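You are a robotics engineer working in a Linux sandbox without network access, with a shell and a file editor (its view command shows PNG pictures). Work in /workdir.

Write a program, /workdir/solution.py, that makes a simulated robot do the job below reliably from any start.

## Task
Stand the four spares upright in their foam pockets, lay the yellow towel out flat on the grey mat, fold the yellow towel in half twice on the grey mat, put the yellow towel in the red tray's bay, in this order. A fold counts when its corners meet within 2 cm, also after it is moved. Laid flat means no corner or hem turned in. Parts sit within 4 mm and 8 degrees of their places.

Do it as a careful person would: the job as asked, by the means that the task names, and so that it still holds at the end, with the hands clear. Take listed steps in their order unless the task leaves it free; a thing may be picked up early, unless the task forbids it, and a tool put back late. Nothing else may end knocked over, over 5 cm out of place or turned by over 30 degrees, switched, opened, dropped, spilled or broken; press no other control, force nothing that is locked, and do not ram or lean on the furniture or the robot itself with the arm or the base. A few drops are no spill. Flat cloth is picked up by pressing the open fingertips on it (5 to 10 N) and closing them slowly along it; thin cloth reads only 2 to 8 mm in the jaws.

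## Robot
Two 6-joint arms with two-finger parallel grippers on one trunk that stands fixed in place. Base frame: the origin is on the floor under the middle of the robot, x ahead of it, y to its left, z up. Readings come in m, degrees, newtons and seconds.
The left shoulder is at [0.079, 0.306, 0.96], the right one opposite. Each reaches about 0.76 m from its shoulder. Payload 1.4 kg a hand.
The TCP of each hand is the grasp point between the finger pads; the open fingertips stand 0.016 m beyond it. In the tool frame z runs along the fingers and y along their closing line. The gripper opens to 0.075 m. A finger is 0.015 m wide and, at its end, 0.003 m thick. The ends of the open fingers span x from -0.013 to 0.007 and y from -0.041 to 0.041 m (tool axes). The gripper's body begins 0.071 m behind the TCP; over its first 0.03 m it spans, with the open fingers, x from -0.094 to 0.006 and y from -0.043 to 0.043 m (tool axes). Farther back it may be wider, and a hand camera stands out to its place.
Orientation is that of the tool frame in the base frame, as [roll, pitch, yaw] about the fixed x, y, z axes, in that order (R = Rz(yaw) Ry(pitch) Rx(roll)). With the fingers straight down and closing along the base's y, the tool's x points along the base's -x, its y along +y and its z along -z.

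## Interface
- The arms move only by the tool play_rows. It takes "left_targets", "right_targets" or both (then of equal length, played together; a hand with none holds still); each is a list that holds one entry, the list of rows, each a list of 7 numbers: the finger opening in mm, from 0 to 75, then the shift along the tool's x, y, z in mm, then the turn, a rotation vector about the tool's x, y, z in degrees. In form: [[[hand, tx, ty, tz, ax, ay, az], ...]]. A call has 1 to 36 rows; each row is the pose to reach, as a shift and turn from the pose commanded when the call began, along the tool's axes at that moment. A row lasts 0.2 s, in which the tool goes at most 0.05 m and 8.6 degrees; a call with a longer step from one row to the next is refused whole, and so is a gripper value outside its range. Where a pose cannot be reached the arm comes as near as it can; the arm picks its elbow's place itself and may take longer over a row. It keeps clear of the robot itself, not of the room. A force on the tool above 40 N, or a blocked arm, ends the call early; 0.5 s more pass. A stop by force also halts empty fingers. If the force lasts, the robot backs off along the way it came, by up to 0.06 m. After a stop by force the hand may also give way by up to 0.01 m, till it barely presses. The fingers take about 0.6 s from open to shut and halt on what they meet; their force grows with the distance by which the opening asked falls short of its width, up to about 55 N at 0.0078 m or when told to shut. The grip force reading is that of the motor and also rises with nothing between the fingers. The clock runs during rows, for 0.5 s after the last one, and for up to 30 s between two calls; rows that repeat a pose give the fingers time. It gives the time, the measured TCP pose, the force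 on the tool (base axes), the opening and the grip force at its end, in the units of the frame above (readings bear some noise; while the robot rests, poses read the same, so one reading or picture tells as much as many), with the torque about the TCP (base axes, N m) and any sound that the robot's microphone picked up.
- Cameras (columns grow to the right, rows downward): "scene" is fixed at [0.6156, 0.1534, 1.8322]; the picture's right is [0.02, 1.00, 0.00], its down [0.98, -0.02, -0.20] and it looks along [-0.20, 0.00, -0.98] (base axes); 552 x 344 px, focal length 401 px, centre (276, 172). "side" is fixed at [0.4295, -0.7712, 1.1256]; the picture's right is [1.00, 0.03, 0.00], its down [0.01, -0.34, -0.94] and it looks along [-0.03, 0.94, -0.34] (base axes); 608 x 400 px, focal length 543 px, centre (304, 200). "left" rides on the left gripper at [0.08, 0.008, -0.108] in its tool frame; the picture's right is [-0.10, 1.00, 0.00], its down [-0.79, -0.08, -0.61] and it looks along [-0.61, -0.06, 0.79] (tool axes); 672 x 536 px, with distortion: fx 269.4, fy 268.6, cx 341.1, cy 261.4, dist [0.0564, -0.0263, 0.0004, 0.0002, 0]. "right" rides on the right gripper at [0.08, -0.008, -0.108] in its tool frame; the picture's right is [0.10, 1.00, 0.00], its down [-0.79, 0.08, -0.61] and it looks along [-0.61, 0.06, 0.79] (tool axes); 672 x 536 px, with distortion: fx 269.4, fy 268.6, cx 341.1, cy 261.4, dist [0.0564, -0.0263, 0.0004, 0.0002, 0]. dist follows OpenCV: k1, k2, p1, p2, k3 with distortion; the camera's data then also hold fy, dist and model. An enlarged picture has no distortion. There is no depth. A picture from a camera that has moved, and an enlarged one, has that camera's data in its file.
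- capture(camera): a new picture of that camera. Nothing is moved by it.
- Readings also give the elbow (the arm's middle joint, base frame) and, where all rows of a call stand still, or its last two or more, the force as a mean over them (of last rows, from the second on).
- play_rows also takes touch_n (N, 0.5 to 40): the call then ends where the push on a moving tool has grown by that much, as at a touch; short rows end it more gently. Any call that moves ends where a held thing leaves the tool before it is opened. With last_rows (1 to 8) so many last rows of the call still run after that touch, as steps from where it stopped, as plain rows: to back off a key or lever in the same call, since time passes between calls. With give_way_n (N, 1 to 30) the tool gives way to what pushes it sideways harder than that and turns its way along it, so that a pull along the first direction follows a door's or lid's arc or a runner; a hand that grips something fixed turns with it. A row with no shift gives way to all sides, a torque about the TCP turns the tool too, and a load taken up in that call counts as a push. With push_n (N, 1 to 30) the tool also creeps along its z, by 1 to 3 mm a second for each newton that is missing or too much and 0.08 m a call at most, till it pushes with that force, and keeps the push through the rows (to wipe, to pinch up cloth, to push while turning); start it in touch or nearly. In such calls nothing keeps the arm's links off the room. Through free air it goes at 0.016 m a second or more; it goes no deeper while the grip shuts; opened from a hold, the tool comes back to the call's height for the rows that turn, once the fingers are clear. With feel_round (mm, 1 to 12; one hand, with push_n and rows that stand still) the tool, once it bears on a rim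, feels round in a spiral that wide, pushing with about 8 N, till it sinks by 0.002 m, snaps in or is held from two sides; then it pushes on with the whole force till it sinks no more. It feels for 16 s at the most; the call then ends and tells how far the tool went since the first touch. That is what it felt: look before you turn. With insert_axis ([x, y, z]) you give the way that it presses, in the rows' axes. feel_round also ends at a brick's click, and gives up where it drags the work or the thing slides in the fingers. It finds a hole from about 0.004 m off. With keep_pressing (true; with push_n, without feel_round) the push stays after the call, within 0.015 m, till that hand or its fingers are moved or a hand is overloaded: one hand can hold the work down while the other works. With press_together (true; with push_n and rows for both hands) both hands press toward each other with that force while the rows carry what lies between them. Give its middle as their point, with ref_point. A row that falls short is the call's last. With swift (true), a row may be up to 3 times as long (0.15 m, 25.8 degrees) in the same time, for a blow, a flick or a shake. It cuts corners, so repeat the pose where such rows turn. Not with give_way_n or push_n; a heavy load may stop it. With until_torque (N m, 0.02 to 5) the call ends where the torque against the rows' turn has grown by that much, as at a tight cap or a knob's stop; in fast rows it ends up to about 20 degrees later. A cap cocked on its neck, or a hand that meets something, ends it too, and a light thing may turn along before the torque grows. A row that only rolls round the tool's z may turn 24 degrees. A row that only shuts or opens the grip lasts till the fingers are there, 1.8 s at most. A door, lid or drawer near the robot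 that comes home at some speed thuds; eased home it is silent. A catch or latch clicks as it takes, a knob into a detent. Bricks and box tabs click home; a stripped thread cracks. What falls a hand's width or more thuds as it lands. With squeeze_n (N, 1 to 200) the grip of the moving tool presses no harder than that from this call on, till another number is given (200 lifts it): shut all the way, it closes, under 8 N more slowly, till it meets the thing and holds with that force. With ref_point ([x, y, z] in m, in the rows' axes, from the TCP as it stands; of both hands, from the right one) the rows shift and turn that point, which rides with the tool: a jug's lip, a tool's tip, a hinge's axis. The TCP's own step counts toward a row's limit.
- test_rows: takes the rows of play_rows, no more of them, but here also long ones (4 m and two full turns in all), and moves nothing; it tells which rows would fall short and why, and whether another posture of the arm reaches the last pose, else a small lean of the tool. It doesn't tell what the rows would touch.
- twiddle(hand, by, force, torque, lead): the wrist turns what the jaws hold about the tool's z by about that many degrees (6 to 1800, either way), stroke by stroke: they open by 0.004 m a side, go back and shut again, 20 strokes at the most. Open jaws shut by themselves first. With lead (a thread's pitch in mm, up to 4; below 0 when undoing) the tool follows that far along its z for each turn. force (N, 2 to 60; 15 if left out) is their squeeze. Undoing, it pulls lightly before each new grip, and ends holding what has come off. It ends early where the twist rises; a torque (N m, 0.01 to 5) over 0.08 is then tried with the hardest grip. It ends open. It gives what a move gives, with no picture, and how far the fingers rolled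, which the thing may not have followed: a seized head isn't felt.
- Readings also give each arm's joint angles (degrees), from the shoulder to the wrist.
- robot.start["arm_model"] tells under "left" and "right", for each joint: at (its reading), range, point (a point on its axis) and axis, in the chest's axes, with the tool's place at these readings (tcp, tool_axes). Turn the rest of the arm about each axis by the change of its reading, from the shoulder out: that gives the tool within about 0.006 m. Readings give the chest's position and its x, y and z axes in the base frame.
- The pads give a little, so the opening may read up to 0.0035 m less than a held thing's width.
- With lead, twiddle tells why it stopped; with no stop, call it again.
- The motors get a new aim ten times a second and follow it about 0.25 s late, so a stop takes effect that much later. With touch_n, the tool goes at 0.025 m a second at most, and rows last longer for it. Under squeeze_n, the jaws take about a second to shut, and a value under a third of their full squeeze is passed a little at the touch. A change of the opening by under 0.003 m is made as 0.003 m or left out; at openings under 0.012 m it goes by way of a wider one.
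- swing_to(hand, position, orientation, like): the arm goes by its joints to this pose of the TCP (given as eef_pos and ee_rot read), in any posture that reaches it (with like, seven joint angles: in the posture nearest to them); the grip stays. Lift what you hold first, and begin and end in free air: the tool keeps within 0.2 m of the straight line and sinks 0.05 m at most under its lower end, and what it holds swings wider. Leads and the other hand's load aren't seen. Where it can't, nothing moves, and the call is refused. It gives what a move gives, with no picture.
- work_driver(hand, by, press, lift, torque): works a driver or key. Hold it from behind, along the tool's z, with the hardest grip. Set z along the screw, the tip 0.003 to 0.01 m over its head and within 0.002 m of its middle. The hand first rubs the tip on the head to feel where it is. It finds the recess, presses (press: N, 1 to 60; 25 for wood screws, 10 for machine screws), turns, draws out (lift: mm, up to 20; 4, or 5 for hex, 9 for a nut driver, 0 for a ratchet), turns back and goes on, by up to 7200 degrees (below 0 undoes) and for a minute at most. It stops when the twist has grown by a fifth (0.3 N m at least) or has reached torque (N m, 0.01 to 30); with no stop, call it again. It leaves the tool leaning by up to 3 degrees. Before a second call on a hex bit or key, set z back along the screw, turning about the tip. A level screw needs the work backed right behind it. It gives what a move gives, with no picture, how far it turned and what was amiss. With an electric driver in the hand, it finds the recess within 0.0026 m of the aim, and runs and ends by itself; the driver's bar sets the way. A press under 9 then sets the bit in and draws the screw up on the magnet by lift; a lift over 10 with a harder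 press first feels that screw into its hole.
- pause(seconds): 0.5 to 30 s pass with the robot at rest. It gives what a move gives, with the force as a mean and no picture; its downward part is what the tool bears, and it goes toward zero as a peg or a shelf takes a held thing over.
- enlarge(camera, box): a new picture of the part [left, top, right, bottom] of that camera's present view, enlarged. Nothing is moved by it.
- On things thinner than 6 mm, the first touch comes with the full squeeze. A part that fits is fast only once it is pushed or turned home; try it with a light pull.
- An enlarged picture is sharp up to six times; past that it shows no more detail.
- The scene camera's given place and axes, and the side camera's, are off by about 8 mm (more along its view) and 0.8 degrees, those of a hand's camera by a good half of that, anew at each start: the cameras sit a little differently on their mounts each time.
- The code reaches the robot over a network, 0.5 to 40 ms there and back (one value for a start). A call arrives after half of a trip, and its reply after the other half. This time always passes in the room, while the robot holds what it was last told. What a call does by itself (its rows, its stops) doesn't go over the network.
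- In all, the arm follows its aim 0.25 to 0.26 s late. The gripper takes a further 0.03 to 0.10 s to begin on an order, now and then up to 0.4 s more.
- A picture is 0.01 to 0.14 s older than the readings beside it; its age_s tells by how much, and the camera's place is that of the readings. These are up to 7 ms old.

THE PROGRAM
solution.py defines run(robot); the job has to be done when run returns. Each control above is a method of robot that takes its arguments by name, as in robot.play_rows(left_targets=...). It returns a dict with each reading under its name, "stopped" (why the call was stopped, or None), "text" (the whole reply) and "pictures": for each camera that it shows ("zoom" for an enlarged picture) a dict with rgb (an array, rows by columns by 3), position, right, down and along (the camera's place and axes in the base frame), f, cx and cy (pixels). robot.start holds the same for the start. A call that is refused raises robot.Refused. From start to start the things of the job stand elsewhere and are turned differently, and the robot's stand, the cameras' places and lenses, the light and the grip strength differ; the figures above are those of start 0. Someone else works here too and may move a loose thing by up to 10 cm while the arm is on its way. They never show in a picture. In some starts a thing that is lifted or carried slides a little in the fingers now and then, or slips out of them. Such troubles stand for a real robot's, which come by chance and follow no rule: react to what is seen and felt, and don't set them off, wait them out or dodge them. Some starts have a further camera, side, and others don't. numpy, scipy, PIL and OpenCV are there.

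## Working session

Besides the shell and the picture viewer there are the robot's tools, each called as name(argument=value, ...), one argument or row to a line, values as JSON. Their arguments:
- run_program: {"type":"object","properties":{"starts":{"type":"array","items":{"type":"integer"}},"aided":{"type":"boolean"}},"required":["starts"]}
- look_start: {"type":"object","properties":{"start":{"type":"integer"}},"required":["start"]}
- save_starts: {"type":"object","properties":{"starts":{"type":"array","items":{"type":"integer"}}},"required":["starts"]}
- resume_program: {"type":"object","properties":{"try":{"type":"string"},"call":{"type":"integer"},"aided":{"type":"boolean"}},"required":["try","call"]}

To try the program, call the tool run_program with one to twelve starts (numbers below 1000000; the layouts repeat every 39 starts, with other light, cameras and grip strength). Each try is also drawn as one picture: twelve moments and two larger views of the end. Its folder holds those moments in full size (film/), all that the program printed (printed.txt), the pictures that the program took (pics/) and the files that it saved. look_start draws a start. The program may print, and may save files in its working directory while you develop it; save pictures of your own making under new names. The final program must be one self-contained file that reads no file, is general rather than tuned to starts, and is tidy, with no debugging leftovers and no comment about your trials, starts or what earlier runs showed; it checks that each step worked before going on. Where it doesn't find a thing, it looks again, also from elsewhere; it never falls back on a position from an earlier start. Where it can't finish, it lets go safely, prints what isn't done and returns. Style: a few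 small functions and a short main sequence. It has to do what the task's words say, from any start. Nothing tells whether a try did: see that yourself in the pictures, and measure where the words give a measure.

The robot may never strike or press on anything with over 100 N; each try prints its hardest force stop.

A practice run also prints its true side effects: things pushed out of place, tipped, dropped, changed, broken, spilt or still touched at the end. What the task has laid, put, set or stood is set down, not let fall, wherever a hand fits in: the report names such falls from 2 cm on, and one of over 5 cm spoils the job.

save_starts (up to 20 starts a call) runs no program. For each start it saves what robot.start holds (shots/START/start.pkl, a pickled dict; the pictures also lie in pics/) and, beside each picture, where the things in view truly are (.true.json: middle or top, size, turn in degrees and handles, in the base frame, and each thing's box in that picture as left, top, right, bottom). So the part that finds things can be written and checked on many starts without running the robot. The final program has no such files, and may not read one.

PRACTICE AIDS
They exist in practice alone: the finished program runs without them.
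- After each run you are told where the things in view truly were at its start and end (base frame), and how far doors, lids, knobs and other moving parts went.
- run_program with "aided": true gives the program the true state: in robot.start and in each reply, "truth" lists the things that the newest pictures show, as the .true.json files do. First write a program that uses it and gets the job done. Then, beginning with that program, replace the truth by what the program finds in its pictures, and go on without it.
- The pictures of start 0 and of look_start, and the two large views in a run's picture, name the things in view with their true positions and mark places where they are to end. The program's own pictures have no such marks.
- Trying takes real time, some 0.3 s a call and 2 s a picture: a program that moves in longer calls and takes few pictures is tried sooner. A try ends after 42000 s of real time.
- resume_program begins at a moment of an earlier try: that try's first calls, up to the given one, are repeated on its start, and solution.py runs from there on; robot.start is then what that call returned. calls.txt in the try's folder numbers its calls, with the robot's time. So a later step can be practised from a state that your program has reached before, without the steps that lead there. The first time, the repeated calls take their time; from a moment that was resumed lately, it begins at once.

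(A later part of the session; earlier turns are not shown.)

run_program(
  starts=[26,27,28,29,30,31,32,33,34,35,36,37],
)

```text
start 26: the program ran to its end; ended at 5 s after 3 calls; force stops 0; side effects: none; picture: runs/031_start26/film.png
truly, at the start (base frame, m): small solder reel middle [0.664, 0.303, 0.758], turned 149.0 degrees; flux jar middle [0.417, 0.224, 0.761], turned -170.0 degrees; crimp box middle [0.503, 0.277, 0.76], turned -132.0 degrees; white run capacitor middle [0.489, 0.175, 0.75], turned 172.0 degrees; yellow towel middle [0.476, -0.029, 0.758], its own corners [[0.492, 0.058, 0.738], [0.549, -0.035, 0.739], [0.512, -0.179, 0.738], [0.528, 0.034, 0.765]], 26% lying open; grey mat top [0.54, -0.015, 0.735], turned -90.0 degrees; red tray's bay top [0.557, -0.345, 0.739], turned -90.0 degrees; red call-out tray middle [0.515, -0.345, 0.75], turned -90.0 degrees; narrow spares board middle [0.492, 0.277, 0.739], turned -92.0 degrees
truly, at the end (base frame, m): small solder reel middle [0.664, 0.303, 0.758], turned 149.0 degrees; flux jar middle [0.417, 0.224, 0.761], turned -170.0 degrees; crimp box middle [0.503, 0.277, 0.76], turned -132.0 degrees; white run capacitor middle [0.489, 0.175, 0.75], turned 172.0 degrees; yellow towel middle [0.476, -0.029, 0.758], its own corners [[0.492, 0.058, 0.738], [0.549, -0.035, 0.739], [0.512, -0.179, 0.738], [0.528, 0.034, 0.765]], 26% lying open; grey mat top [0.54, -0.015, 0.735], turned -90.0 degrees; red tray's bay top [0.557, -0.345, 0.739], turned -90.0 degrees; red call-out tray middle [0.515, -0.345, 0.75], turned -90.0 degrees; narrow spares board middle [0.492, 0.277, 0.739], turned -92.0 degrees
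Giving up: a move was stopped
Not done: not all four spares stand in their pockets.
Not done: the towel does not lie folded in the bay.

start 27: the program ran to its end; ended at 906 s after 496 calls; force stops 1, the hardest at 52 N; side effects: none; picture: runs/031_start27/film.png
truly, at the start (base frame, m): small solder reel middle [0.504, 0.381, 0.761], turned 163.0 degrees; flux jar middle [0.403, 0.479, 0.761], turned 34.0 degrees; crimp box middle [0.601, 0.396, 0.76], turned 161.0 degrees; white run capacitor middle [0.386, 0.362, 0.772], turned -9.0 degrees; yellow towel middle [0.426, 0.121, 0.758], its own corners [[0.442, 0.208, 0.738], [0.499, 0.115, 0.739], [0.462, -0.029, 0.738], [0.478, 0.184, 0.765]], 26% lying open; grey mat top [0.49, 0.135, 0.735], turned -90.0 degrees; red tray's bay top [0.507, -0.195, 0.739], turned -90.0 degrees; red call-out tray middle [0.465, -0.195, 0.75], turned -90.0 degrees; narrow spares board middle [0.446, 0.416, 0.739], turned -92.0 degrees; blue t-shirt middle [0.626, 0.617, 0.781], its own corners (two of the hem, then the upper outer ends) [[0.669, 0.715, 0.737], [0.65, 0.683, 0.736], [0.586, 0.714, 0.766], [0.6, 0.713, 0.739]], the middle of its top edge [0.605, 0.558, 0.814], 12% lying open
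truly, at the end (base frame, m): small solder reel middle [0.33, -0.11, 0.758], turned 10.0 degrees; flux jar middle [0.33, -0.165, 0.758], turned 4.0 degrees; crimp box middle [0.331, -0.223, 0.757], turned 91.0 degrees; white run capacitor middle [0.33, -0.278, 0.769], turned 175.0 degrees; yellow towel middle [0.518, -0.189, 0.75], its own corners [[0.435, -0.133, 0.742], [0.422, -0.135, 0.742], [0.421, -0.135, 0.749], [0.427, -0.134, 0.759]], 27% lying open; grey mat top [0.49, 0.135, 0.735], turned -90.0 degrees; red tray's bay top [0.507, -0.195, 0.739], turned -90.0 degrees; red call-out tray middle [0.465, -0.195, 0.75], turned -90.0 degrees; narrow spares board middle [0.446, 0.422, 0.739], turned -90.0 degrees
Trying again: the solder reel is not where it was seen
Trying again: a move was stopped
Trying again: an arm cannot go there

start 28: the program ran to its end; ended at 1044 s after 558 calls; force stops 2, the hardest at 40 N; side effects: none; picture: runs/031_start28/film.png
truly, at the start (base frame, m): small solder reel middle [0.384, 0.409, 0.761], turned 156.0 degrees; flux jar middle [0.63, 0.489, 0.761], turned 169.0 degrees; crimp box middle [0.644, 0.396, 0.76], turned -66.0 degrees; white run capacitor middle [0.45, 0.402, 0.772], turned 43.0 degrees; yellow towel middle [0.476, 0.171, 0.758], its own corners [[0.492, 0.258, 0.738], [0.549, 0.165, 0.739], [0.512, 0.021, 0.738], [0.528, 0.234, 0.765]], 26% lying open; grey mat top [0.54, 0.185, 0.735], turned -90.0 degrees; red tray's bay top [0.557, -0.145, 0.739], turned -90.0 degrees; red call-out tray middle [0.515, -0.145, 0.75], turned -90.0 degrees; narrow spares board middle [0.531, 0.442, 0.739], turned -92.0 degrees
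truly, at the end (base frame, m): small solder reel middle [0.38, -0.061, 0.758], turned 81.0 degrees; flux jar middle [0.381, -0.116, 0.758], turned 138.0 degrees; crimp box middle [0.381, -0.174, 0.757], turned -89.0 degrees; white run capacitor middle [0.38, -0.228, 0.769], turned -38.0 degrees; yellow towel middle [0.481, 0.19, 0.738], its own corners [[0.622, 0.013, 0.738], [0.349, 0.001, 0.746], [0.346, 0.375, 0.738], [0.62, 0.376, 0.745]], 100% lying open; grey mat top [0.54, 0.185, 0.735], turned -90.0 degrees; red tray's bay top [0.557, -0.145, 0.739], turned -90.0 degrees; red call-out tray middle [0.515, -0.145, 0.75], turned -90.0 degrees
Trying again: the crimp box is not where it was seen
Trying again: the crimp box is not where it was seen
Trying again: the flux jar is not where it was seen
Trying again: the flux jar is not where it was seen
Trying again: the pinch missed the towel or one of its layers
Trying again: a move was stopped
Trying again: the hand did not get to the towel's hem
Trying again: the hand did not get to the towel's hem
Trying again: the hand did not get to the towel's hem
Not done: the towel does not lie folded in the bay.

start 29: the program ran to its end; ended at 544 s after 325 calls; force stops 0; side effects: none; picture: runs/031_start29/film.png
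truly, at the start (base frame, m): small solder reel middle [0.3, 0.463, 0.761], turned 0.0 degrees; flux jar middle [0.595, 0.341, 0.757], turned 35.0 degrees; crimp box middle [0.405, 0.342, 0.757], turned -126.0 degrees; white run capacitor middle [0.472, 0.528, 0.75], turned -3.0 degrees; yellow towel middle [0.426, 0.121, 0.758], its own corners [[0.442, 0.208, 0.738], [0.499, 0.115, 0.739], [0.462, -0.029, 0.738], [0.478, 0.184, 0.765]], 26% lying open; grey mat top [0.49, 0.135, 0.735], turned -90.0 degrees; red tray's bay top [0.507, -0.195, 0.739], turned -90.0 degrees; red call-out tray middle [0.465, -0.195, 0.75], turned -90.0 degrees; narrow spares board middle [0.445, 0.42, 0.739], turned -90.0 degrees
truly, at the end (base frame, m): small solder reel middle [0.329, -0.111, 0.758], turned -148.0 degrees; flux jar middle [0.329, -0.165, 0.758], turned 23.0 degrees; crimp box middle [0.331, -0.223, 0.757], turned 91.0 degrees; white run capacitor middle [0.33, -0.278, 0.769], turned -11.0 degrees; yellow towel middle [0.524, -0.189, 0.751], its own corners [[0.444, -0.131, 0.747], [0.447, -0.129, 0.742], [0.437, -0.12, 0.759], [0.431, -0.123, 0.746]], 28% lying open; grey mat top [0.49, 0.135, 0.735], turned -90.0 degrees; red tray's bay top [0.507, -0.195, 0.739], turned -90.0 degrees; red call-out tray middle [0.465, -0.195, 0.75], turned -90.0 degrees; narrow spares board middle [0.445, 0.42, 0.739], turned -90.0 degrees

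start 30: the program ran to its end; ended at 513 s after 302 calls; force stops 0; side effects: none; picture: runs/031_start30/film.png
truly, at the start (base frame, m): small solder reel middle [0.386, 0.415, 0.761], turned 88.0 degrees; flux jar middle [0.231, 0.492, 0.758], turned 44.0 degrees; crimp box middle [0.447, 0.412, 0.76], turned -45.0 degrees; white run capacitor middle [0.559, 0.52, 0.772], turned 52.0 degrees; yellow towel middle [0.376, 0.171, 0.758], its own corners [[0.392, 0.258, 0.738], [0.449, 0.165, 0.739], [0.412, 0.021, 0.738], [0.428, 0.234, 0.765]], 26% lying open; grey mat top [0.44, 0.185, 0.735], turned -90.0 degrees; red tray's bay top [0.457, -0.145, 0.739], turned -90.0 degrees; narrow spares board middle [0.4, 0.475, 0.739], turned -92.0 degrees; red call-out tray middle [0.415, -0.145, 0.75], turned -90.0 degrees; blue t-shirt middle [0.576, 0.667, 0.781], its own corners (two of the hem, then the upper outer ends) [[0.619, 0.765, 0.737], [0.6, 0.733, 0.736], [0.536, 0.764, 0.766], [0.55, 0.763, 0.739]], the middle of its top edge [0.555, 0.608, 0.814], 12% lying open
truly, at the end (base frame, m): small solder reel middle [0.279, -0.061, 0.758], turned 28.0 degrees; flux jar middle [0.28, -0.116, 0.758], turned -31.0 degrees; crimp box middle [0.281, -0.173, 0.757], turned -89.0 degrees; white run capacitor middle [0.281, -0.227, 0.769], turned -28.0 degrees; yellow towel middle [0.476, -0.144, 0.751], its own corners [[0.382, -0.081, 0.754], [0.386, -0.083, 0.76], [0.393, -0.081, 0.742], [0.39, -0.088, 0.748]], 26% lying open; grey mat top [0.44, 0.185, 0.735], turned -90.0 degrees; red tray's bay top [0.457, -0.145, 0.739], turned -90.0 degrees; red call-out tray middle [0.415, -0.145, 0.75], turned -90.0 degrees; narrow spares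 board middle [0.4, 0.475, 0.739], turned -92.0 degrees

start 31: the program ran to its end; ended at 5 s after 3 calls; force stops 0; side effects: none; picture: runs/031_start31/film.png
truly, at the start (base frame, m): small solder reel middle [0.45, 0.262, 0.761], turned 128.0 degrees; flux jar middle [0.672, 0.267, 0.757], turned 1.0 degrees; crimp box middle [0.583, 0.257, 0.76], turned 144.0 degrees; white run capacitor middle [0.413, 0.196, 0.772], turned 50.0 degrees; yellow towel middle [0.476, -0.029, 0.758], its own corners [[0.492, 0.058, 0.738], [0.549, -0.035, 0.739], [0.512, -0.179, 0.738], [0.528, 0.034, 0.765]], 26% lying open; grey mat top [0.54, -0.015, 0.735], turned -90.0 degrees; red tray's bay top [0.557, -0.345, 0.739], turned -90.0 degrees; narrow spares board middle [0.493, 0.243, 0.739], turned -97.0 degrees; red call-out tray middle [0.515, -0.345, 0.75], turned -90.0 degrees
truly, at the end (base frame, m): small solder reel middle [0.45, 0.262, 0.761], turned 128.0 degrees; flux jar middle [0.672, 0.267, 0.757], turned 1.0 degrees; crimp box middle [0.583, 0.257, 0.76], turned 144.0 degrees; white run capacitor middle [0.413, 0.196, 0.772], turned 50.0 degrees; yellow towel middle [0.476, -0.029, 0.758], its own corners [[0.492, 0.058, 0.738], [0.549, -0.035, 0.739], [0.512, -0.179, 0.738], [0.528, 0.034, 0.765]], 26% lying open; grey mat top [0.54, -0.015, 0.735], turned -90.0 degrees; red tray's bay top [0.557, -0.345, 0.739], turned -90.0 degrees; red call-out tray middle [0.515, -0.345, 0.75], turned -90.0 degrees; narrow spares board middle [0.493, 0.243, 0.739], turned -97.0 degrees
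Giving up: a move was stopped
Not done: not all four spares stand in their pockets.
Not done: the towel does not lie folded in the bay.

start 32: the program ran to its end; ended at 391 s after 318 calls; force stops 0; side effects: none; picture: runs/031_start32/film.png
truly, at the start (base frame, m): small solder reel middle [0.434, 0.364, 0.761], turned -75.0 degrees; flux jar middle [0.353, 0.341, 0.757], turned -172.0 degrees; crimp box middle [0.421, 0.522, 0.749], turned 75.0 degrees; white run capacitor middle [0.451, 0.423, 0.772], turned 179.0 degrees; yellow towel middle [0.426, 0.121, 0.758], its own corners [[0.442, 0.208, 0.738], [0.499, 0.115, 0.739], [0.462, -0.029, 0.738], [0.478, 0.184, 0.765]], 26% lying open; grey mat top [0.49, 0.135, 0.735], turned -90.0 degrees; red tray's bay top [0.507, -0.195, 0.739], turned -90.0 degrees; narrow spares board middle [0.445, 0.42, 0.739], turned -90.0 degrees; red call-out tray middle [0.465, -0.195, 0.75], turned -90.0 degrees; blue t-shirt middle [0.626, 0.617, 0.781], its own corners (two of the hem, then the upper outer ends) [[0.669, 0.715, 0.737], [0.65, 0.683, 0.736], [0.586, 0.714, 0.766], [0.6, 0.713, 0.739]], the middle of its top edge [0.605, 0.558, 0.814], 12% lying open
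truly, at the end (base frame, m): small solder reel middle [0.329, -0.111, 0.758], turned -177.0 degrees; flux jar middle [0.33, -0.166, 0.758], turned 14.0 degrees; crimp box middle [0.33, -0.224, 0.757], turned -89.0 degrees; white run capacitor middle [0.451, 0.423, 0.772], turned 179.0 degrees; yellow towel middle [0.426, 0.121, 0.757], its own corners [[0.442, 0.208, 0.738], [0.499, 0.115, 0.739], [0.462, -0.029, 0.738], [0.479, 0.184, 0.765]], 26% lying open; grey mat top [0.49, 0.135, 0.735], turned -90.0 degrees; red tray's bay top [0.507, -0.195, 0.739], turned -90.0 degrees; red call-out tray middle [0.465, -0.195, 0.75], turned -90.0 degrees; narrow spares board middle [0.445, 0.42, 0.739], turned -90.0 degrees
Trying again: the capacitor is not in the fingers
Trying again: the capacitor is not in the fingers
Trying again: the capacitor is not in the fingers
Trying again: the capacitor is not where it was seen
Trying again: the capacitor is not where it was seen
Trying again: the capacitor is not where it was seen
Trying again: the capacitor is not where it was seen
Not done: not all four spares stand in their pockets.
Not done: the towel does not lie folded in the bay.

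start 33: the program ran to its end; ended at 530 s after 320 calls; force stops 0; side effects: none; picture: runs/031_start33/film.png
truly, at the start (base frame, m): small solder reel middle [0.312, 0.388, 0.761], turned 6.0 degrees; flux jar middle [0.405, 0.366, 0.761], turned -115.0 degrees; crimp box middle [0.441, 0.48, 0.76], turned -124.0 degrees; white run capacitor middle [0.499, 0.449, 0.772], turned 95.0 degrees; yellow towel middle [0.426, 0.121, 0.758], its own corners [[0.442, 0.208, 0.738], [0.499, 0.115, 0.739], [0.462, -0.029, 0.738], [0.478, 0.184, 0.765]], 26% lying open; grey mat top [0.49, 0.135, 0.735], turned -90.0 degrees; red tray's bay top [0.507, -0.195, 0.739], turned -90.0 degrees; red call-out tray middle [0.465, -0.195, 0.75], turned -90.0 degrees; narrow spares board middle [0.445, 0.42, 0.739], turned -90.0 degrees; blue t-shirt middle [0.626, 0.617, 0.781], its own corners (two of the hem, then the upper outer ends) [[0.669, 0.715, 0.737], [0.65, 0.683, 0.736], [0.586, 0.714, 0.766], [0.6, 0.713, 0.739]], the middle of its top edge [0.605, 0.558, 0.814], 12% lying open
truly, at the end (base frame, m): small solder reel middle [0.331, -0.111, 0.758], turned -72.0 degrees; flux jar middle [0.329, -0.165, 0.758], turned 166.0 degrees; crimp box middle [0.33, -0.223, 0.757], turned -89.0 degrees; white run capacitor middle [0.329, -0.277, 0.769], turned -5.0 degrees; yellow towel middle [0.512, -0.193, 0.751], its own corners [[0.437, -0.111, 0.752], [0.441, -0.11, 0.759], [0.444, -0.121, 0.742], [0.432, -0.126, 0.742]], 27% lying open; grey mat top [0.49, 0.135, 0.735], turned -90.0 degrees; red tray's bay top [0.507, -0.195, 0.739], turned -90.0 degrees; red call-out tray middle [0.465, -0.195, 0.75], turned -90.0 degrees; narrow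 spares board middle [0.445, 0.42, 0.739], turned -90.0 degrees
Trying again: the solder reel is not where it was seen

start 34: the program ran to its end; ended at 544 s after 323 calls; force stops 1, the hardest at 40 N; side effects: none; picture: runs/031_start34/film.png
truly, at the start (base frame, m): small solder reel middle [0.604, 0.383, 0.761], turned 10.0 degrees; flux jar middle [0.393, 0.368, 0.761], turned 80.0 degrees; crimp box middle [0.529, 0.442, 0.76], turned -161.0 degrees; white run capacitor middle [0.314, 0.525, 0.75], turned 1.0 degrees; yellow towel middle [0.426, 0.121, 0.758], its own corners [[0.442, 0.208, 0.738], [0.499, 0.115, 0.739], [0.462, -0.029, 0.738], [0.478, 0.184, 0.765]], 26% lying open; grey mat top [0.49, 0.135, 0.735], turned -90.0 degrees; red tray's bay top [0.507, -0.195, 0.739], turned -90.0 degrees; red call-out tray middle [0.465, -0.195, 0.75], turned -90.0 degrees; narrow spares board middle [0.445, 0.42, 0.739], turned -90.0 degrees
truly, at the end (base frame, m): small solder reel middle [0.329, -0.11, 0.758], turned -31.0 degrees; flux jar middle [0.33, -0.165, 0.758], turned 9.0 degrees; crimp box middle [0.329, -0.223, 0.757], turned 91.0 degrees; white run capacitor middle [0.329, -0.276, 0.769], turned -146.0 degrees; yellow towel middle [0.513, -0.197, 0.751], its own corners [[0.429, -0.127, 0.756], [0.431, -0.131, 0.761], [0.439, -0.127, 0.742], [0.43, -0.13, 0.749]], 26% lying open; grey mat top [0.49, 0.135, 0.735], turned -90.0 degrees; red tray's bay top [0.507, -0.195, 0.739], turned -90.0 degrees; red call-out tray middle [0.465, -0.195, 0.75], turned -90.0 degrees; narrow spares board middle [0.445, 0.42, 0.739], turned -90.0 degrees

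start 35: the program ran to its end; ended at 769 s after 426 calls; force stops 0; side effects: none; picture: runs/031_start35/film.png
truly, at the start (base frame, m): small solder reel middle [0.304, 0.456, 0.761], turned -158.0 degrees; flux jar middle [0.453, 0.499, 0.761], turned 118.0 degrees; crimp box middle [0.557, 0.399, 0.76], turned 83.0 degrees; white run capacitor middle [0.428, 0.412, 0.772], turned -94.0 degrees; yellow towel middle [0.426, 0.171, 0.758], its own corners [[0.442, 0.258, 0.738], [0.499, 0.165, 0.739], [0.462, 0.021, 0.738], [0.478, 0.234, 0.765]], 26% lying open; grey mat top [0.49, 0.185, 0.735], turned -90.0 degrees; red tray's bay top [0.507, -0.145, 0.739], turned -90.0 degrees; red call-out tray middle [0.465, -0.145, 0.75], turned -90.0 degrees; narrow spares board middle [0.442, 0.446, 0.739], turned -84.0 degrees
truly, at the end (base frame, m): small solder reel middle [0.333, -0.062, 0.758], turned 112.0 degrees; flux jar middle [0.334, -0.117, 0.758], turned -10.0 degrees; crimp box middle [0.332, -0.173, 0.757], turned 91.0 degrees; white run capacitor middle [0.333, -0.229, 0.769], turned 162.0 degrees; yellow towel middle [0.517, -0.14, 0.754], its own corners [[0.425, -0.078, 0.756], [0.421, -0.085, 0.753], [0.419, -0.088, 0.747], [0.432, -0.096, 0.742]], 26% lying open; grey mat top [0.49, 0.185, 0.735], turned -90.0 degrees; red tray's bay top [0.51, -0.145, 0.739], turned -90.0 degrees; red call-out tray middle [0.468, -0.146, 0.75], turned -90.0 degrees; narrow spares board middle [0.443, 0.448, 0.739], turned -85.0 degrees

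start 36: the program ran to its end; ended at 421 s after 360 calls; force stops 0; side effects: none; picture: runs/031_start36/film.png
truly, at the start (base frame, m): small solder reel middle [0.565, 0.355, 0.758], turned -27.0 degrees; flux jar middle [0.401, 0.475, 0.761], turned 28.0 degrees; crimp box middle [0.475, 0.37, 0.76], turned 173.0 degrees; white run capacitor middle [0.338, 0.429, 0.772], turned -3.0 degrees; yellow towel middle [0.426, 0.121, 0.758], its own corners [[0.442, 0.208, 0.738], [0.499, 0.115, 0.739], [0.462, -0.029, 0.738], [0.478, 0.184, 0.765]], 26% lying open; grey mat top [0.49, 0.135, 0.735], turned -90.0 degrees; red tray's bay top [0.507, -0.195, 0.739], turned -90.0 degrees; red call-out tray middle [0.465, -0.195, 0.75], turned -90.0 degrees; narrow spares board middle [0.443, 0.429, 0.739], turned -90.0 degrees; blue t-shirt middle [0.626, 0.617, 0.781], its own corners (two of the hem, then the upper outer ends) [[0.669, 0.715, 0.737], [0.65, 0.683, 0.736], [0.586, 0.714, 0.766], [0.6, 0.713, 0.739]], the middle of its top edge [0.605, 0.558, 0.814], 12% lying open
truly, at the end (base frame, m): small solder reel middle [0.33, -0.111, 0.758], turned -45.0 degrees; flux jar middle [0.33, -0.166, 0.758], turned -36.0 degrees; crimp box middle [0.33, -0.223, 0.757], turned 91.0 degrees; white run capacitor middle [0.331, -0.276, 0.769], turned -161.0 degrees; yellow towel middle [0.426, 0.121, 0.758], its own corners [[0.442, 0.208, 0.738], [0.499, 0.115, 0.739], [0.462, -0.029, 0.738], [0.478, 0.184, 0.765]], 26% lying open; grey mat top [0.49, 0.135, 0.735], turned -90.0 degrees; red tray's bay top [0.507, -0.195, 0.739], turned -90.0 degrees; red call-out tray middle [0.465, -0.195, 0.75], turned -90.0 degrees; narrow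 spares board middle [0.443, 0.429, 0.739], turned -90.0 degrees
Trying again: the flux jar is not where it was seen
Trying again: the flux jar is not where it was seen
Trying again: the flux jar is not where it was seen
Trying again: the flux jar is not where it was seen
Trying again: the flux jar is not where it was seen
Not done: not all four spares stand in their pockets.
Not done: the towel does not lie folded in the bay.

start 37: the program ran to its end; ended at 1050 s after 567 calls; force stops 0; side effects: none; picture: runs/031_start37/film.png
truly, at the start (base frame, m): small solder reel middle [0.446, 0.49, 0.758], turned 121.0 degrees; flux jar middle [0.596, 0.423, 0.761], turned -110.0 degrees; crimp box middle [0.341, 0.474, 0.76], turned 117.0 degrees; white run capacitor middle [0.335, 0.37, 0.772], turned -141.0 degrees; yellow towel middle [0.426, 0.121, 0.758], its own corners [[0.442, 0.208, 0.738], [0.499, 0.115, 0.739], [0.462, -0.029, 0.738], [0.478, 0.184, 0.765]], 26% lying open; grey mat top [0.49, 0.135, 0.735], turned -90.0 degrees; red tray's bay top [0.507, -0.195, 0.739], turned -90.0 degrees; red call-out tray middle [0.465, -0.195, 0.75], turned -90.0 degrees; narrow spares board middle [0.468, 0.412, 0.739], turned -95.0 degrees; blue t-shirt middle [0.626, 0.617, 0.781], its own corners (two of the hem, then the upper outer ends) [[0.669, 0.715, 0.737], [0.65, 0.683, 0.736], [0.586, 0.714, 0.766], [0.6, 0.713, 0.739]], the middle of its top edge [0.605, 0.558, 0.814], 12% lying open
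truly, at the end (base frame, m): small solder reel middle [0.33, -0.115, 0.758], turned -11.0 degrees; flux jar middle [0.33, -0.168, 0.758], turned 158.0 degrees; crimp box middle [0.331, -0.225, 0.757], turned -89.0 degrees; white run capacitor middle [0.33, -0.279, 0.769], turned 101.0 degrees; yellow towel middle [0.384, 0.251, 0.747], its own corners [[0.451, 0.335, 0.738], [0.45, 0.341, 0.745], [0.451, 0.336, 0.75], [0.46, 0.324, 0.756]], 28% lying open; grey mat top [0.49, 0.135, 0.735], turned -90.0 degrees; red tray's bay top [0.508, -0.197, 0.739], turned -90.0 degrees; red call-out tray middle [0.466, -0.197, 0.75], turned -90.0 degrees; narrow spares board middle [0.469, 0.413, 0.739], turned -96.0 degrees
Trying again: no long side of the towel was found
Trying again: the pinch missed the towel or one of its layers
Trying again: the pinch missed the towel or one of its layers
Not done: the towel does not lie folded in the bay.
```

```bash
cd /workdir; for k in 26 31; do echo == $k; cat runs/031_start$k/log.txt; cat runs/031_start$k/calls.txt | cut -c1-400; done; df -h /workdir | tail -1
```

```text
== 26
STOP 2.2 stopped in row 8 (left hand): the arm was blocked (forearm on something outside); the commanded pose is now the measured one []
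   grip 3.3 [(0.04, 0.0), (0.04, 0.0)] None
STOP 4.7 stopped in row 4 (left hand): the arm was blocked (forearm on something outside); the commanded pose is now the measured one []
1 2.2 s play_rows
2 3.3 s play_rows
3 4.7 s play_rows
== 31
STOP 2.9 stopped in row 12 (left hand): the arm was blocked; the commanded pose is now the measured one []
   grip 3.8 [(0.04, 0.2), (0.04, 0.0)] None
STOP 4.9 stopped in row 3 (left hand): the arm was blocked; the commanded pose is now the measured one []
1 2.9 s play_rows
2 3.8 s play_rows
3 4.9 s play_rows
/dev/vda        252G   19G   63G  23% /
```

View /workdir/runs/031_start26/film.png

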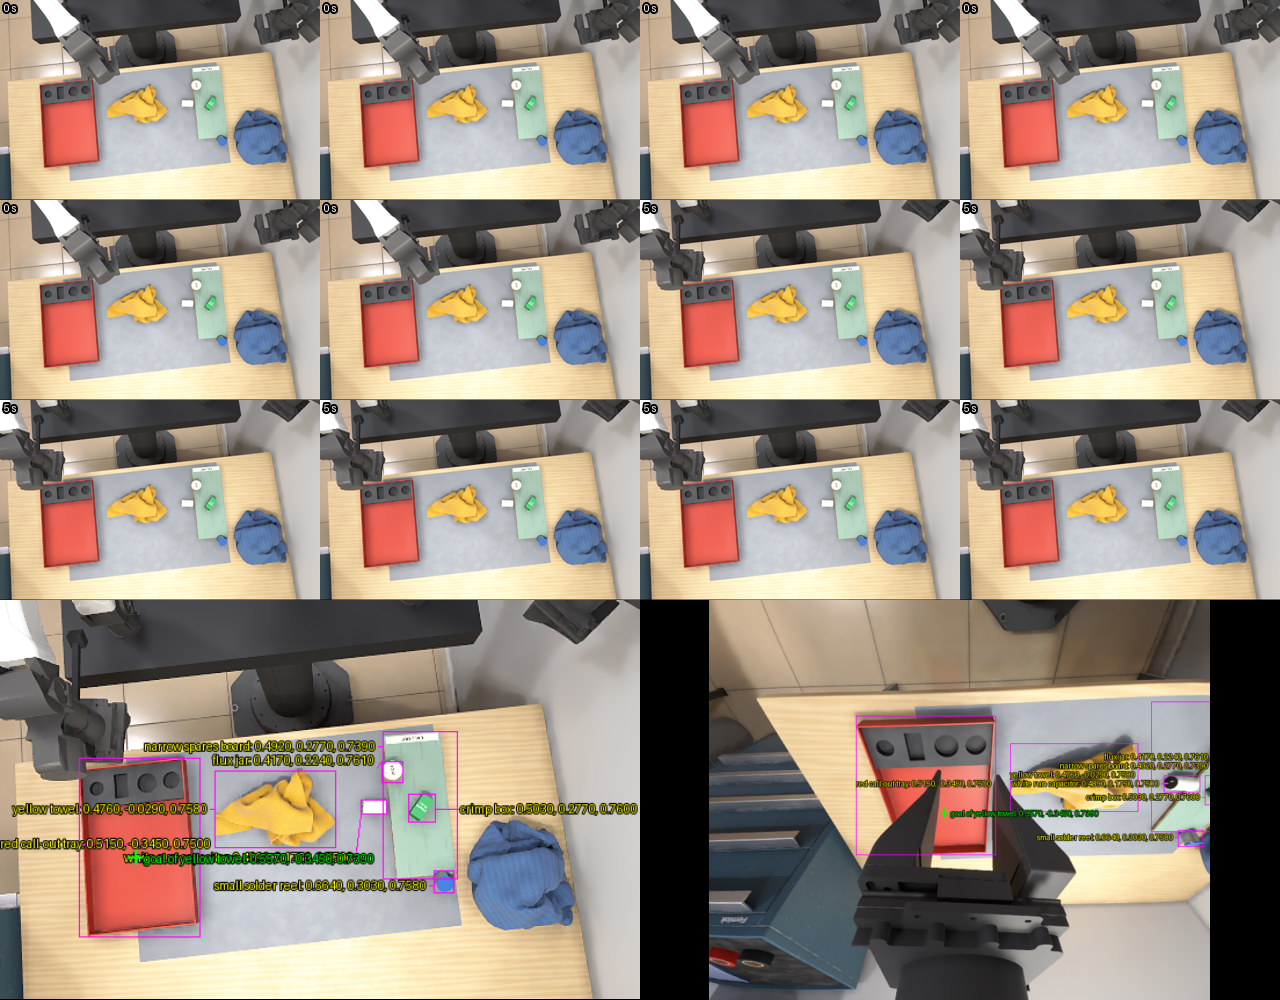

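```bash
cd /workdir; grep -v '^   ' runs/031_start36/log.txt | cut -c1-230
```

```text
FINGERS left [-2.1 -0.2 -2.8]
FINGERS right [-0.6  4.6 -5.5]
survey foam [-1.4 -0.9  0. ] 0.74
SPARE survey crimp box t=19.2 at [0.479 0.37  0.759] tilt 0.5 seat [150.7 596.6   2. ] False
SPARE survey flux jar t=19.2 at [0.406 0.476 0.76 ] tilt 1.2 seat [ 76.9 644.4   2.3] False
SPARE survey solder reel t=19.2 at [0.568 0.349 0.761] tilt 11.3 seat [238.6 463.4   3. ] False
SPARE survey capacitor t=19.2 at [0.341 0.431 0.769] tilt 0.3 seat [ 13.3 711.3   2.6] False
plan crimp box left stand price 0.01 tries 0 pick tilt 1 place tilt 0 open 0.020 [0.341  0.0344 0.751 ] [0. 0. 1.]
SPARE approach crimp box t=33.0 at [0.479 0.369 0.76 ] tilt 0.1 seat [151.1 596.2   3. ] False
plan crimp box left stand price 0.01 tries 0 pick tilt 0 place tilt 0 open 0.020 [0.341  0.0344 0.751 ] [0. 0. 1.]
SPARE hold crimp box t=38.9 at [0.479 0.369 0.781] tilt 0.3 seat [150.9 595.7  23.7] False
plan crimp box left stand price 0.00 tries 0 pick tilt 0 place tilt 0 open 0.021 [0.341  0.0344 0.751 ] [0. 0. 1.]
SPARE hold crimp box t=44.3 at [0.344 0.031 0.779] tilt 0.3 seat [ 16.2 257.5  21.6] False
SPARE released crimp box t=48.8 at [0.341 0.034 0.751] tilt 0.4 seat [ 12.4 260.7  -5.9] False
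plan crimp box right pocket price 0.01 tries 0 pick tilt 0 place tilt 0 open 0.020 [ 0.3283 -0.2267  0.757 ] [0. 0. 1.]
SPARE approach crimp box t=61.7 at [0.341 0.033 0.751] tilt 0.1 seat [ 12.5 260.1  -6. ] False
plan crimp box right pocket price 0.01 tries 0 pick tilt 0 place tilt 0 open 0.020 [ 0.3283 -0.2267  0.757 ] [0. 0. 1.]
SPARE hold crimp box t=66.8 at [0.341 0.03  0.773] tilt 0.2 seat [ 12.9 256.7  16.3] False
plan crimp box right pocket price 0.00 tries 0 pick tilt 0 place tilt 0 open 0.021 [ 0.3283 -0.2267  0.757 ] [0. 0. 1.]
SPARE hold crimp box t=70.7 at [ 0.325 -0.226  0.779] tilt 9.0 seat [-3.4  1.1 22.2] False
SPARE hold crimp box t=75.8 at [ 0.329 -0.226  0.759] tilt 4.4 seat [0.6 1.2 1.5] False
TRIAL box ok true 0 None sq 20 dirtool 152 dirout 12 n 3 dz 5.2 off [ 1.4 -0.4 -0.8] tilt 4.4 yaw 0.9 slip 4.2
plan flux jar left stand price 0.03 tries 0 pick tilt 1 place tilt 0 open 0.020 [0.326  0.0644 0.7517] [0. 0. 1.]
SPARE approach flux jar t=88.8 at [0.407 0.475 0.761] tilt 0.6 seat [ 78.6 644.1   3.1] False
plan flux jar left stand price 0.06 tries 0 pick tilt 1 place tilt 0 open 0.020 [0.326  0.0644 0.7517] [0. 0. 1.]
SPARE hold flux jar t=96.5 at [0.408 0.476 0.782] tilt 0.4 seat [ 79.2 644.8  24.8] False
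plan flux jar left stand price 0.00 tries 0 pick tilt 0 place tilt 0 open 0.021 [0.326  0.0644 0.7517] [0. 0. 1.]
SPARE hold flux jar t=101.4 at [0.326 0.061 0.782] tilt 1.5 seat [ -2.4 229.3  24.8] False
SPARE released flux jar t=106.5 at [0.326 0.064 0.752] tilt 1.1 seat [ -2.9 232.4  -5.7] False
plan flux jar right pocket price 0.03 tries 0 pick tilt 1 place tilt 0 open 0.020 [ 0.3287 -0.1687  0.7577] [0. 0. 1.]
SPARE approach flux jar t=119.7 at [0.326 0.063 0.752] tilt 0.5 seat [ -3.1 231.3  -5.9] False
plan flux jar right pocket price 0.08 tries 0 pick tilt 1 place tilt 0 open 0.020 [ 0.3287 -0.1687  0.7577] [0. 0. 1.]
SPARE hold flux jar t=125.9 at [0.326 0.061 0.773] tilt 0.4 seat [ -2.8 229.8  15.8] False
plan flux jar right pocket price 0.00 tries 0 pick tilt 1 place tilt 1 open 0.021 [ 0.3287 -0.1687  0.7577] [0. 0. 1.]
SPARE hold flux jar t=129.8 at [ 0.334 -0.166  0.786] tilt 8.5 seat [ 5.6  2.5 27.9] False
SPARE hold flux jar t=134.7 at [ 0.329 -0.168  0.758] tilt 0.1 seat [-0.1  0.8 -0. ] False
TRIAL jar ok true 0 None sq 30 dirtool -172 dirout -11 n 3 dz 3.0 off [-0.1  0.7 -0.3] tilt 0.3 yaw 14.6 slip 0.7
plan solder reel left stand price 0.43 tries 0 pick tilt 0 place tilt 11 open 0.020 [0.341  0.0344 0.752 ] [0. 0. 1.]
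SPARE approach solder reel t=149.4 at [0.57  0.355 0.759] tilt 24.4 seat [241.3 469.4   0.7] False
plan solder reel left stand price 1.10 tries 0 pick tilt 18 place tilt 11 open 0.020 [0.341  0.0344 0.752 ] [0. 0. 1.]
SPARE approach solder reel t=155.3 at [0.568 0.353 0.758] tilt 25.0 seat [239.  467.8  -0.3] False
plan solder reel left stand price 0.83 tries 0 pick tilt 19 place tilt 11 open 0.020 [0.341  0.0344 0.752 ] [0. 0. 1.]
SPARE hold solder reel t=162.3 at [0.567 0.353 0.775] tilt 24.7 seat [238.1 467.8  16.8] False
plan solder reel left stand price 0.00 tries 0 pick tilt 18 place tilt 11 open 0.021 [0.341  0.0344 0.752 ] [0. 0. 1.]
SPARE hold solder reel t=169.1 at [0.342 0.036 0.766] tilt 0.6 seat [ 13.3 150.5   7.5] False
SPARE released solder reel t=173.6 at [0.34  0.034 0.752] tilt 0.4 seat [ 10.8 148.8  -5.9] False
plan solder reel right pocket price 0.02 tries 0 pick tilt 0 place tilt 0 open 0.020 [ 0.3291 -0.1147  0.758 ] [0. 0. 1.]
SPARE approach solder reel t=184.2 at [0.34  0.033 0.752] tilt 0.6 seat [ 11.4 148.1  -5.9] False
plan solder reel right pocket price 0.03 tries 0 pick tilt 1 place tilt 0 open 0.020 [ 0.3291 -0.1147  0.758 ] [0. 0. 1.]
SPARE hold solder reel t=189.3 at [0.34  0.031 0.768] tilt 0.4 seat [ 10.6 145.9  10.2] False
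plan solder reel right pocket price 0.00 tries 0 pick tilt 0 place tilt 1 open 0.021 [ 0.3291 -0.1147  0.758 ] [0. 0. 1.]
SPARE hold solder reel t=193.0 at [ 0.331 -0.113  0.783] tilt 9.2 seat [ 1.8  1.4 24.7] False
SPARE hold solder reel t=197.5 at [ 0.33  -0.114  0.758] tilt 0.3 seat [ 0.6  0.3 -0.1] False
TRIAL reel ok true 0 None sq 30 dirtool -161 dirout -20 n 3 dz 3.9 off [ 0.7  0.7 -0.8] tilt 0.3 yaw -14.6 slip 0.6
plan capacitor left stand price 0.01 tries 0 pick tilt 0 place tilt 0 open 0.020 [0.326  0.0644 0.76  ] [0. 0. 1.]
SPARE approach capacitor t=209.7 at [0.343 0.431 0.769] tilt 0.7 seat [ 14.8 711.6   3.1] False
plan capacitor left stand price 0.07 tries 0 pick tilt 1 place tilt 0 open 0.020 [0.326  0.0644 0.76  ] [0. 0. 1.]
SPARE hold capacitor t=217.1 at [0.341 0.431 0.793] tilt 0.3 seat [ 13.2 711.9  26.9] False
plan capacitor left stand price 0.00 tries 0 pick tilt 1 place tilt 1 open 0.021 [0.326  0.0644 0.76  ] [0. 0. 1.]
SPARE hold capacitor t=221.4 at [0.329 0.062 0.783] tilt 0.5 seat [  1.4 342.3  17.1] False
SPARE released capacitor t=225.7 at [0.327 0.064 0.76 ] tilt 0.7 seat [ -0.4 344.4  -5.9] False
plan capacitor right pocket price 0.03 tries 0 pick tilt 1 place tilt 0 open 0.020 [ 0.3279 -0.2807  0.766 ] [0. 0. 1.]
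SPARE approach capacitor t=237.1 at [0.326 0.061 0.76 ] tilt 0.3 seat [ -2.3 341.8  -5.9] False
plan capacitor right pocket price 0.03 tries 0 pick tilt 0 place tilt 0 open 0.020 [ 0.3279 -0.2807  0.766 ] [0. 0. 1.]
SPARE hold capacitor t=242.3 at [0.327 0.061 0.779] tilt 0.3 seat [ -1.3 341.5  12.8] False
plan capacitor right pocket price 0.00 tries 0 pick tilt 0 place tilt 0 open 0.021 [ 0.3279 -0.2807  0.766 ] [0. 0. 1.]
SPARE hold capacitor t=247.1 at [ 0.333 -0.28   0.79 ] tilt 8.8 seat [ 5.1  0.9 23.7] False
SPARE hold capacitor t=251.7 at [ 0.331 -0.279  0.765] tilt 1.0 seat [ 2.7  1.3 -0.7] False
TRIAL capacitor ok true 0 None sq 30 dirtool -155 dirout -19 n 3 dz 2.4 off [ 2.4  1.2 -1.5] tilt 0.9 yaw 15.4 slip 0.8
survey foam [-1.4  0.   0. ] 0.61
SPARE survey crimp box t=257.4 at [ 0.33  -0.226  0.757] tilt 0.0 seat [ 1.6 -0.   0. ] True
SPARE survey flux jar t=257.4 at [ 0.328 -0.168  0.758] tilt 1.1 seat [-1.1 -0.3  0.7] False
SPARE survey solder reel t=257.4 at [ 0.33  -0.114  0.758] tilt 0.0 seat [ 0.9 -0.   0. ] True
SPARE survey capacitor t=257.4 at [ 0.33  -0.28   0.766] tilt 0.0 seat [ 1.9 -0.   0. ] True
plan flux jar right pocket price 0.02 tries 0 pick tilt 1 place tilt 0 open 0.020 [ 0.3289 -0.1676  0.7577] [0. 0. 1.]
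SPARE approach flux jar t=266.8 at [ 0.327 -0.168  0.758] tilt 0.4 seat [-1.4 -0.1  0.1] False
plan flux jar right pocket price 0.04 tries 0 pick tilt 0 place tilt 0 open 0.020 [ 0.3289 -0.1676  0.7577] [0. 0. 1.]
SPARE hold flux jar t=272.0 at [ 0.328 -0.167  0.779] tilt 0.6 seat [-1.1  1.  21.7] False
plan flux jar right pocket price 0.00 tries 0 pick tilt 0 place tilt 0 open 0.021 [ 0.3289 -0.1676  0.7577] [0. 0. 1.]
SPARE hold flux jar t=274.1 at [ 0.332 -0.166  0.783] tilt 8.8 seat [ 2.6  1.1 25.1] False
SPARE hold flux jar t=278.7 at [ 0.329 -0.166  0.758] tilt 0.1 seat [0.1 1.8 0. ] False
TRIAL jar ok true 0 None sq 30 dirtool -178 dirout 18 n 3 dz 3.8 off [ 0.5  0.1 -0.4] tilt 0.2 yaw -0.5 slip 0.4
survey foam [-1.4  0.   0. ] 0.61
SPARE survey crimp box t=286.3 at [ 0.33  -0.226  0.757] tilt 0.0 seat [ 1.6 -0.   0. ] True
SPARE survey flux jar t=286.3 at [0.74  0.245 0.752] tilt 0.1 seat [411.1 412.9  -5.7] False
SPARE survey solder reel t=286.3 at [ 0.33  -0.114  0.758] tilt 0.0 seat [ 1. -0.  0.] True
SPARE survey capacitor t=286.3 at [ 0.33  -0.28   0.766] tilt 0.0 seat [ 1.9 -0.   0. ] True
plan flux jar left stand price 0.96 tries 0 pick tilt 45 place tilt 45 open 0.020 [0.341  0.0344 0.7517] [0. 0. 1.]
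TROUBLE 301.6 the flux jar is not where it was seen
survey foam [-1.4  0.   0. ] 0.6
SPARE survey crimp box t=309.1 at [ 0.33  -0.226  0.757] tilt 0.0 seat [ 1.6 -0.   0. ] True
SPARE survey flux jar t=309.1 at [0.45  0.012 0.819] tilt 90.1 seat [121.1 179.8  61.8] False
SPARE survey solder reel t=309.1 at [ 0.33  -0.114  0.758] tilt 0.0 seat [ 0.9 -0.   0. ] True
SPARE survey capacitor t=309.1 at [ 0.33  -0.28   0.766] tilt 0.0 seat [ 1.9 -0.   0. ] True
plan flux jar left stand price 1.21 tries 0 pick tilt 56 place tilt 34 open 0.020 [0.356  0.0044 0.7517] [0. 0. 1.]
TROUBLE 323.1 the flux jar is not where it was seen
survey foam [-1.4  0.   0. ] 0.6
SPARE survey crimp box t=332.6 at [ 0.33  -0.226  0.757] tilt 0.0 seat [ 1.6 -0.   0. ] True
SPARE survey flux jar t=332.6 at [0.751 0.13  0.754] tilt 6.9 seat [421.8 297.7  -3.5] False
SPARE survey solder reel t=332.6 at [ 0.33  -0.114  0.758] tilt 0.0 seat [ 1. -0.  0.] True
SPARE survey capacitor t=332.6 at [ 0.33  -0.28   0.766] tilt 0.0 seat [ 1.9 -0.1  0. ] True
plan flux jar left stand price 1.23 tries 0 pick tilt 47 place tilt 45 open 0.020 [0.356  0.0045 0.7517] [0. 0. 1.]
TROUBLE 352.7 the flux jar is not where it was seen
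survey foam [-1.4  0.   0. ] 0.62
SPARE survey crimp box t=360.7 at [ 0.33  -0.226  0.757] tilt 0.0 seat [ 1.6 -0.   0. ] True
SPARE survey flux jar t=360.7 at [0.408 0.14  0.835] tilt 123.7 seat [ 79.6 308.1  77.7] False
SPARE survey solder reel t=360.7 at [ 0.33  -0.114  0.758] tilt 0.0 seat [ 1. -0.  0.] True
SPARE survey capacitor t=360.7 at [ 0.33  -0.28   0.766] tilt 0.0 seat [ 1.9 -0.   0. ] True
plan flux jar left lay price 0.41 tries 1 pick tilt 22 place tilt 11 open 0.020 [ 0.341  -0.0106  0.7559] [-0.64  0.77  0.  ]
SPARE approach flux jar t=377.9 at [0.396 0.153 0.831] tilt 98.1 seat [ 66.8 320.1  73.6] False
plan flux jar left stand price 1.80 tries 0 pick tilt 44 place tilt 56 open 0.020 [0.341  0.0344 0.7517] [0. 0. 1.]
TROUBLE 383.1 the flux jar is not where it was seen
survey foam [-1.4 -0.   0. ] 0.62
SPARE survey crimp box t=388.2 at [ 0.33  -0.226  0.757] tilt 0.0 seat [1.6 0.  0. ] True
SPARE survey flux jar t=388.2 at [0.74  0.301 0.753] tilt 2.8 seat [411.4 468.6  -4.5] False
SPARE survey solder reel t=388.2 at [ 0.33  -0.114  0.758] tilt 0.0 seat [1. 0. 0.] True
SPARE survey capacitor t=388.2 at [ 0.33  -0.28   0.766] tilt 0.0 seat [1.9 0.  0. ] True
plan flux jar left stand price 1.01 tries 0 pick tilt 44 place tilt 45 open 0.020 [0.341  0.0344 0.7517] [0. 0. 1.]
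TROUBLE 402.4 the flux jar is not where it was seen
survey foam [-1.4  0.   0. ] 0.61
SPARE survey crimp box t=409.8 at [ 0.33  -0.226  0.757] tilt 0.0 seat [ 1.6 -0.   0. ] True
SPARE survey flux jar t=409.8 at [0.406 0.106 0.831] tilt 90.1 seat [ 77.  273.7  73.4] False
SPARE survey solder reel t=409.8 at [ 0.33  -0.114  0.758] tilt 0.0 seat [ 1. -0.  0.] True
SPARE survey capacitor t=409.8 at [ 0.33  -0.28   0.766] tilt 0.0 seat [ 1.9 -0.   0. ] True
RESULT False False 409.8
```

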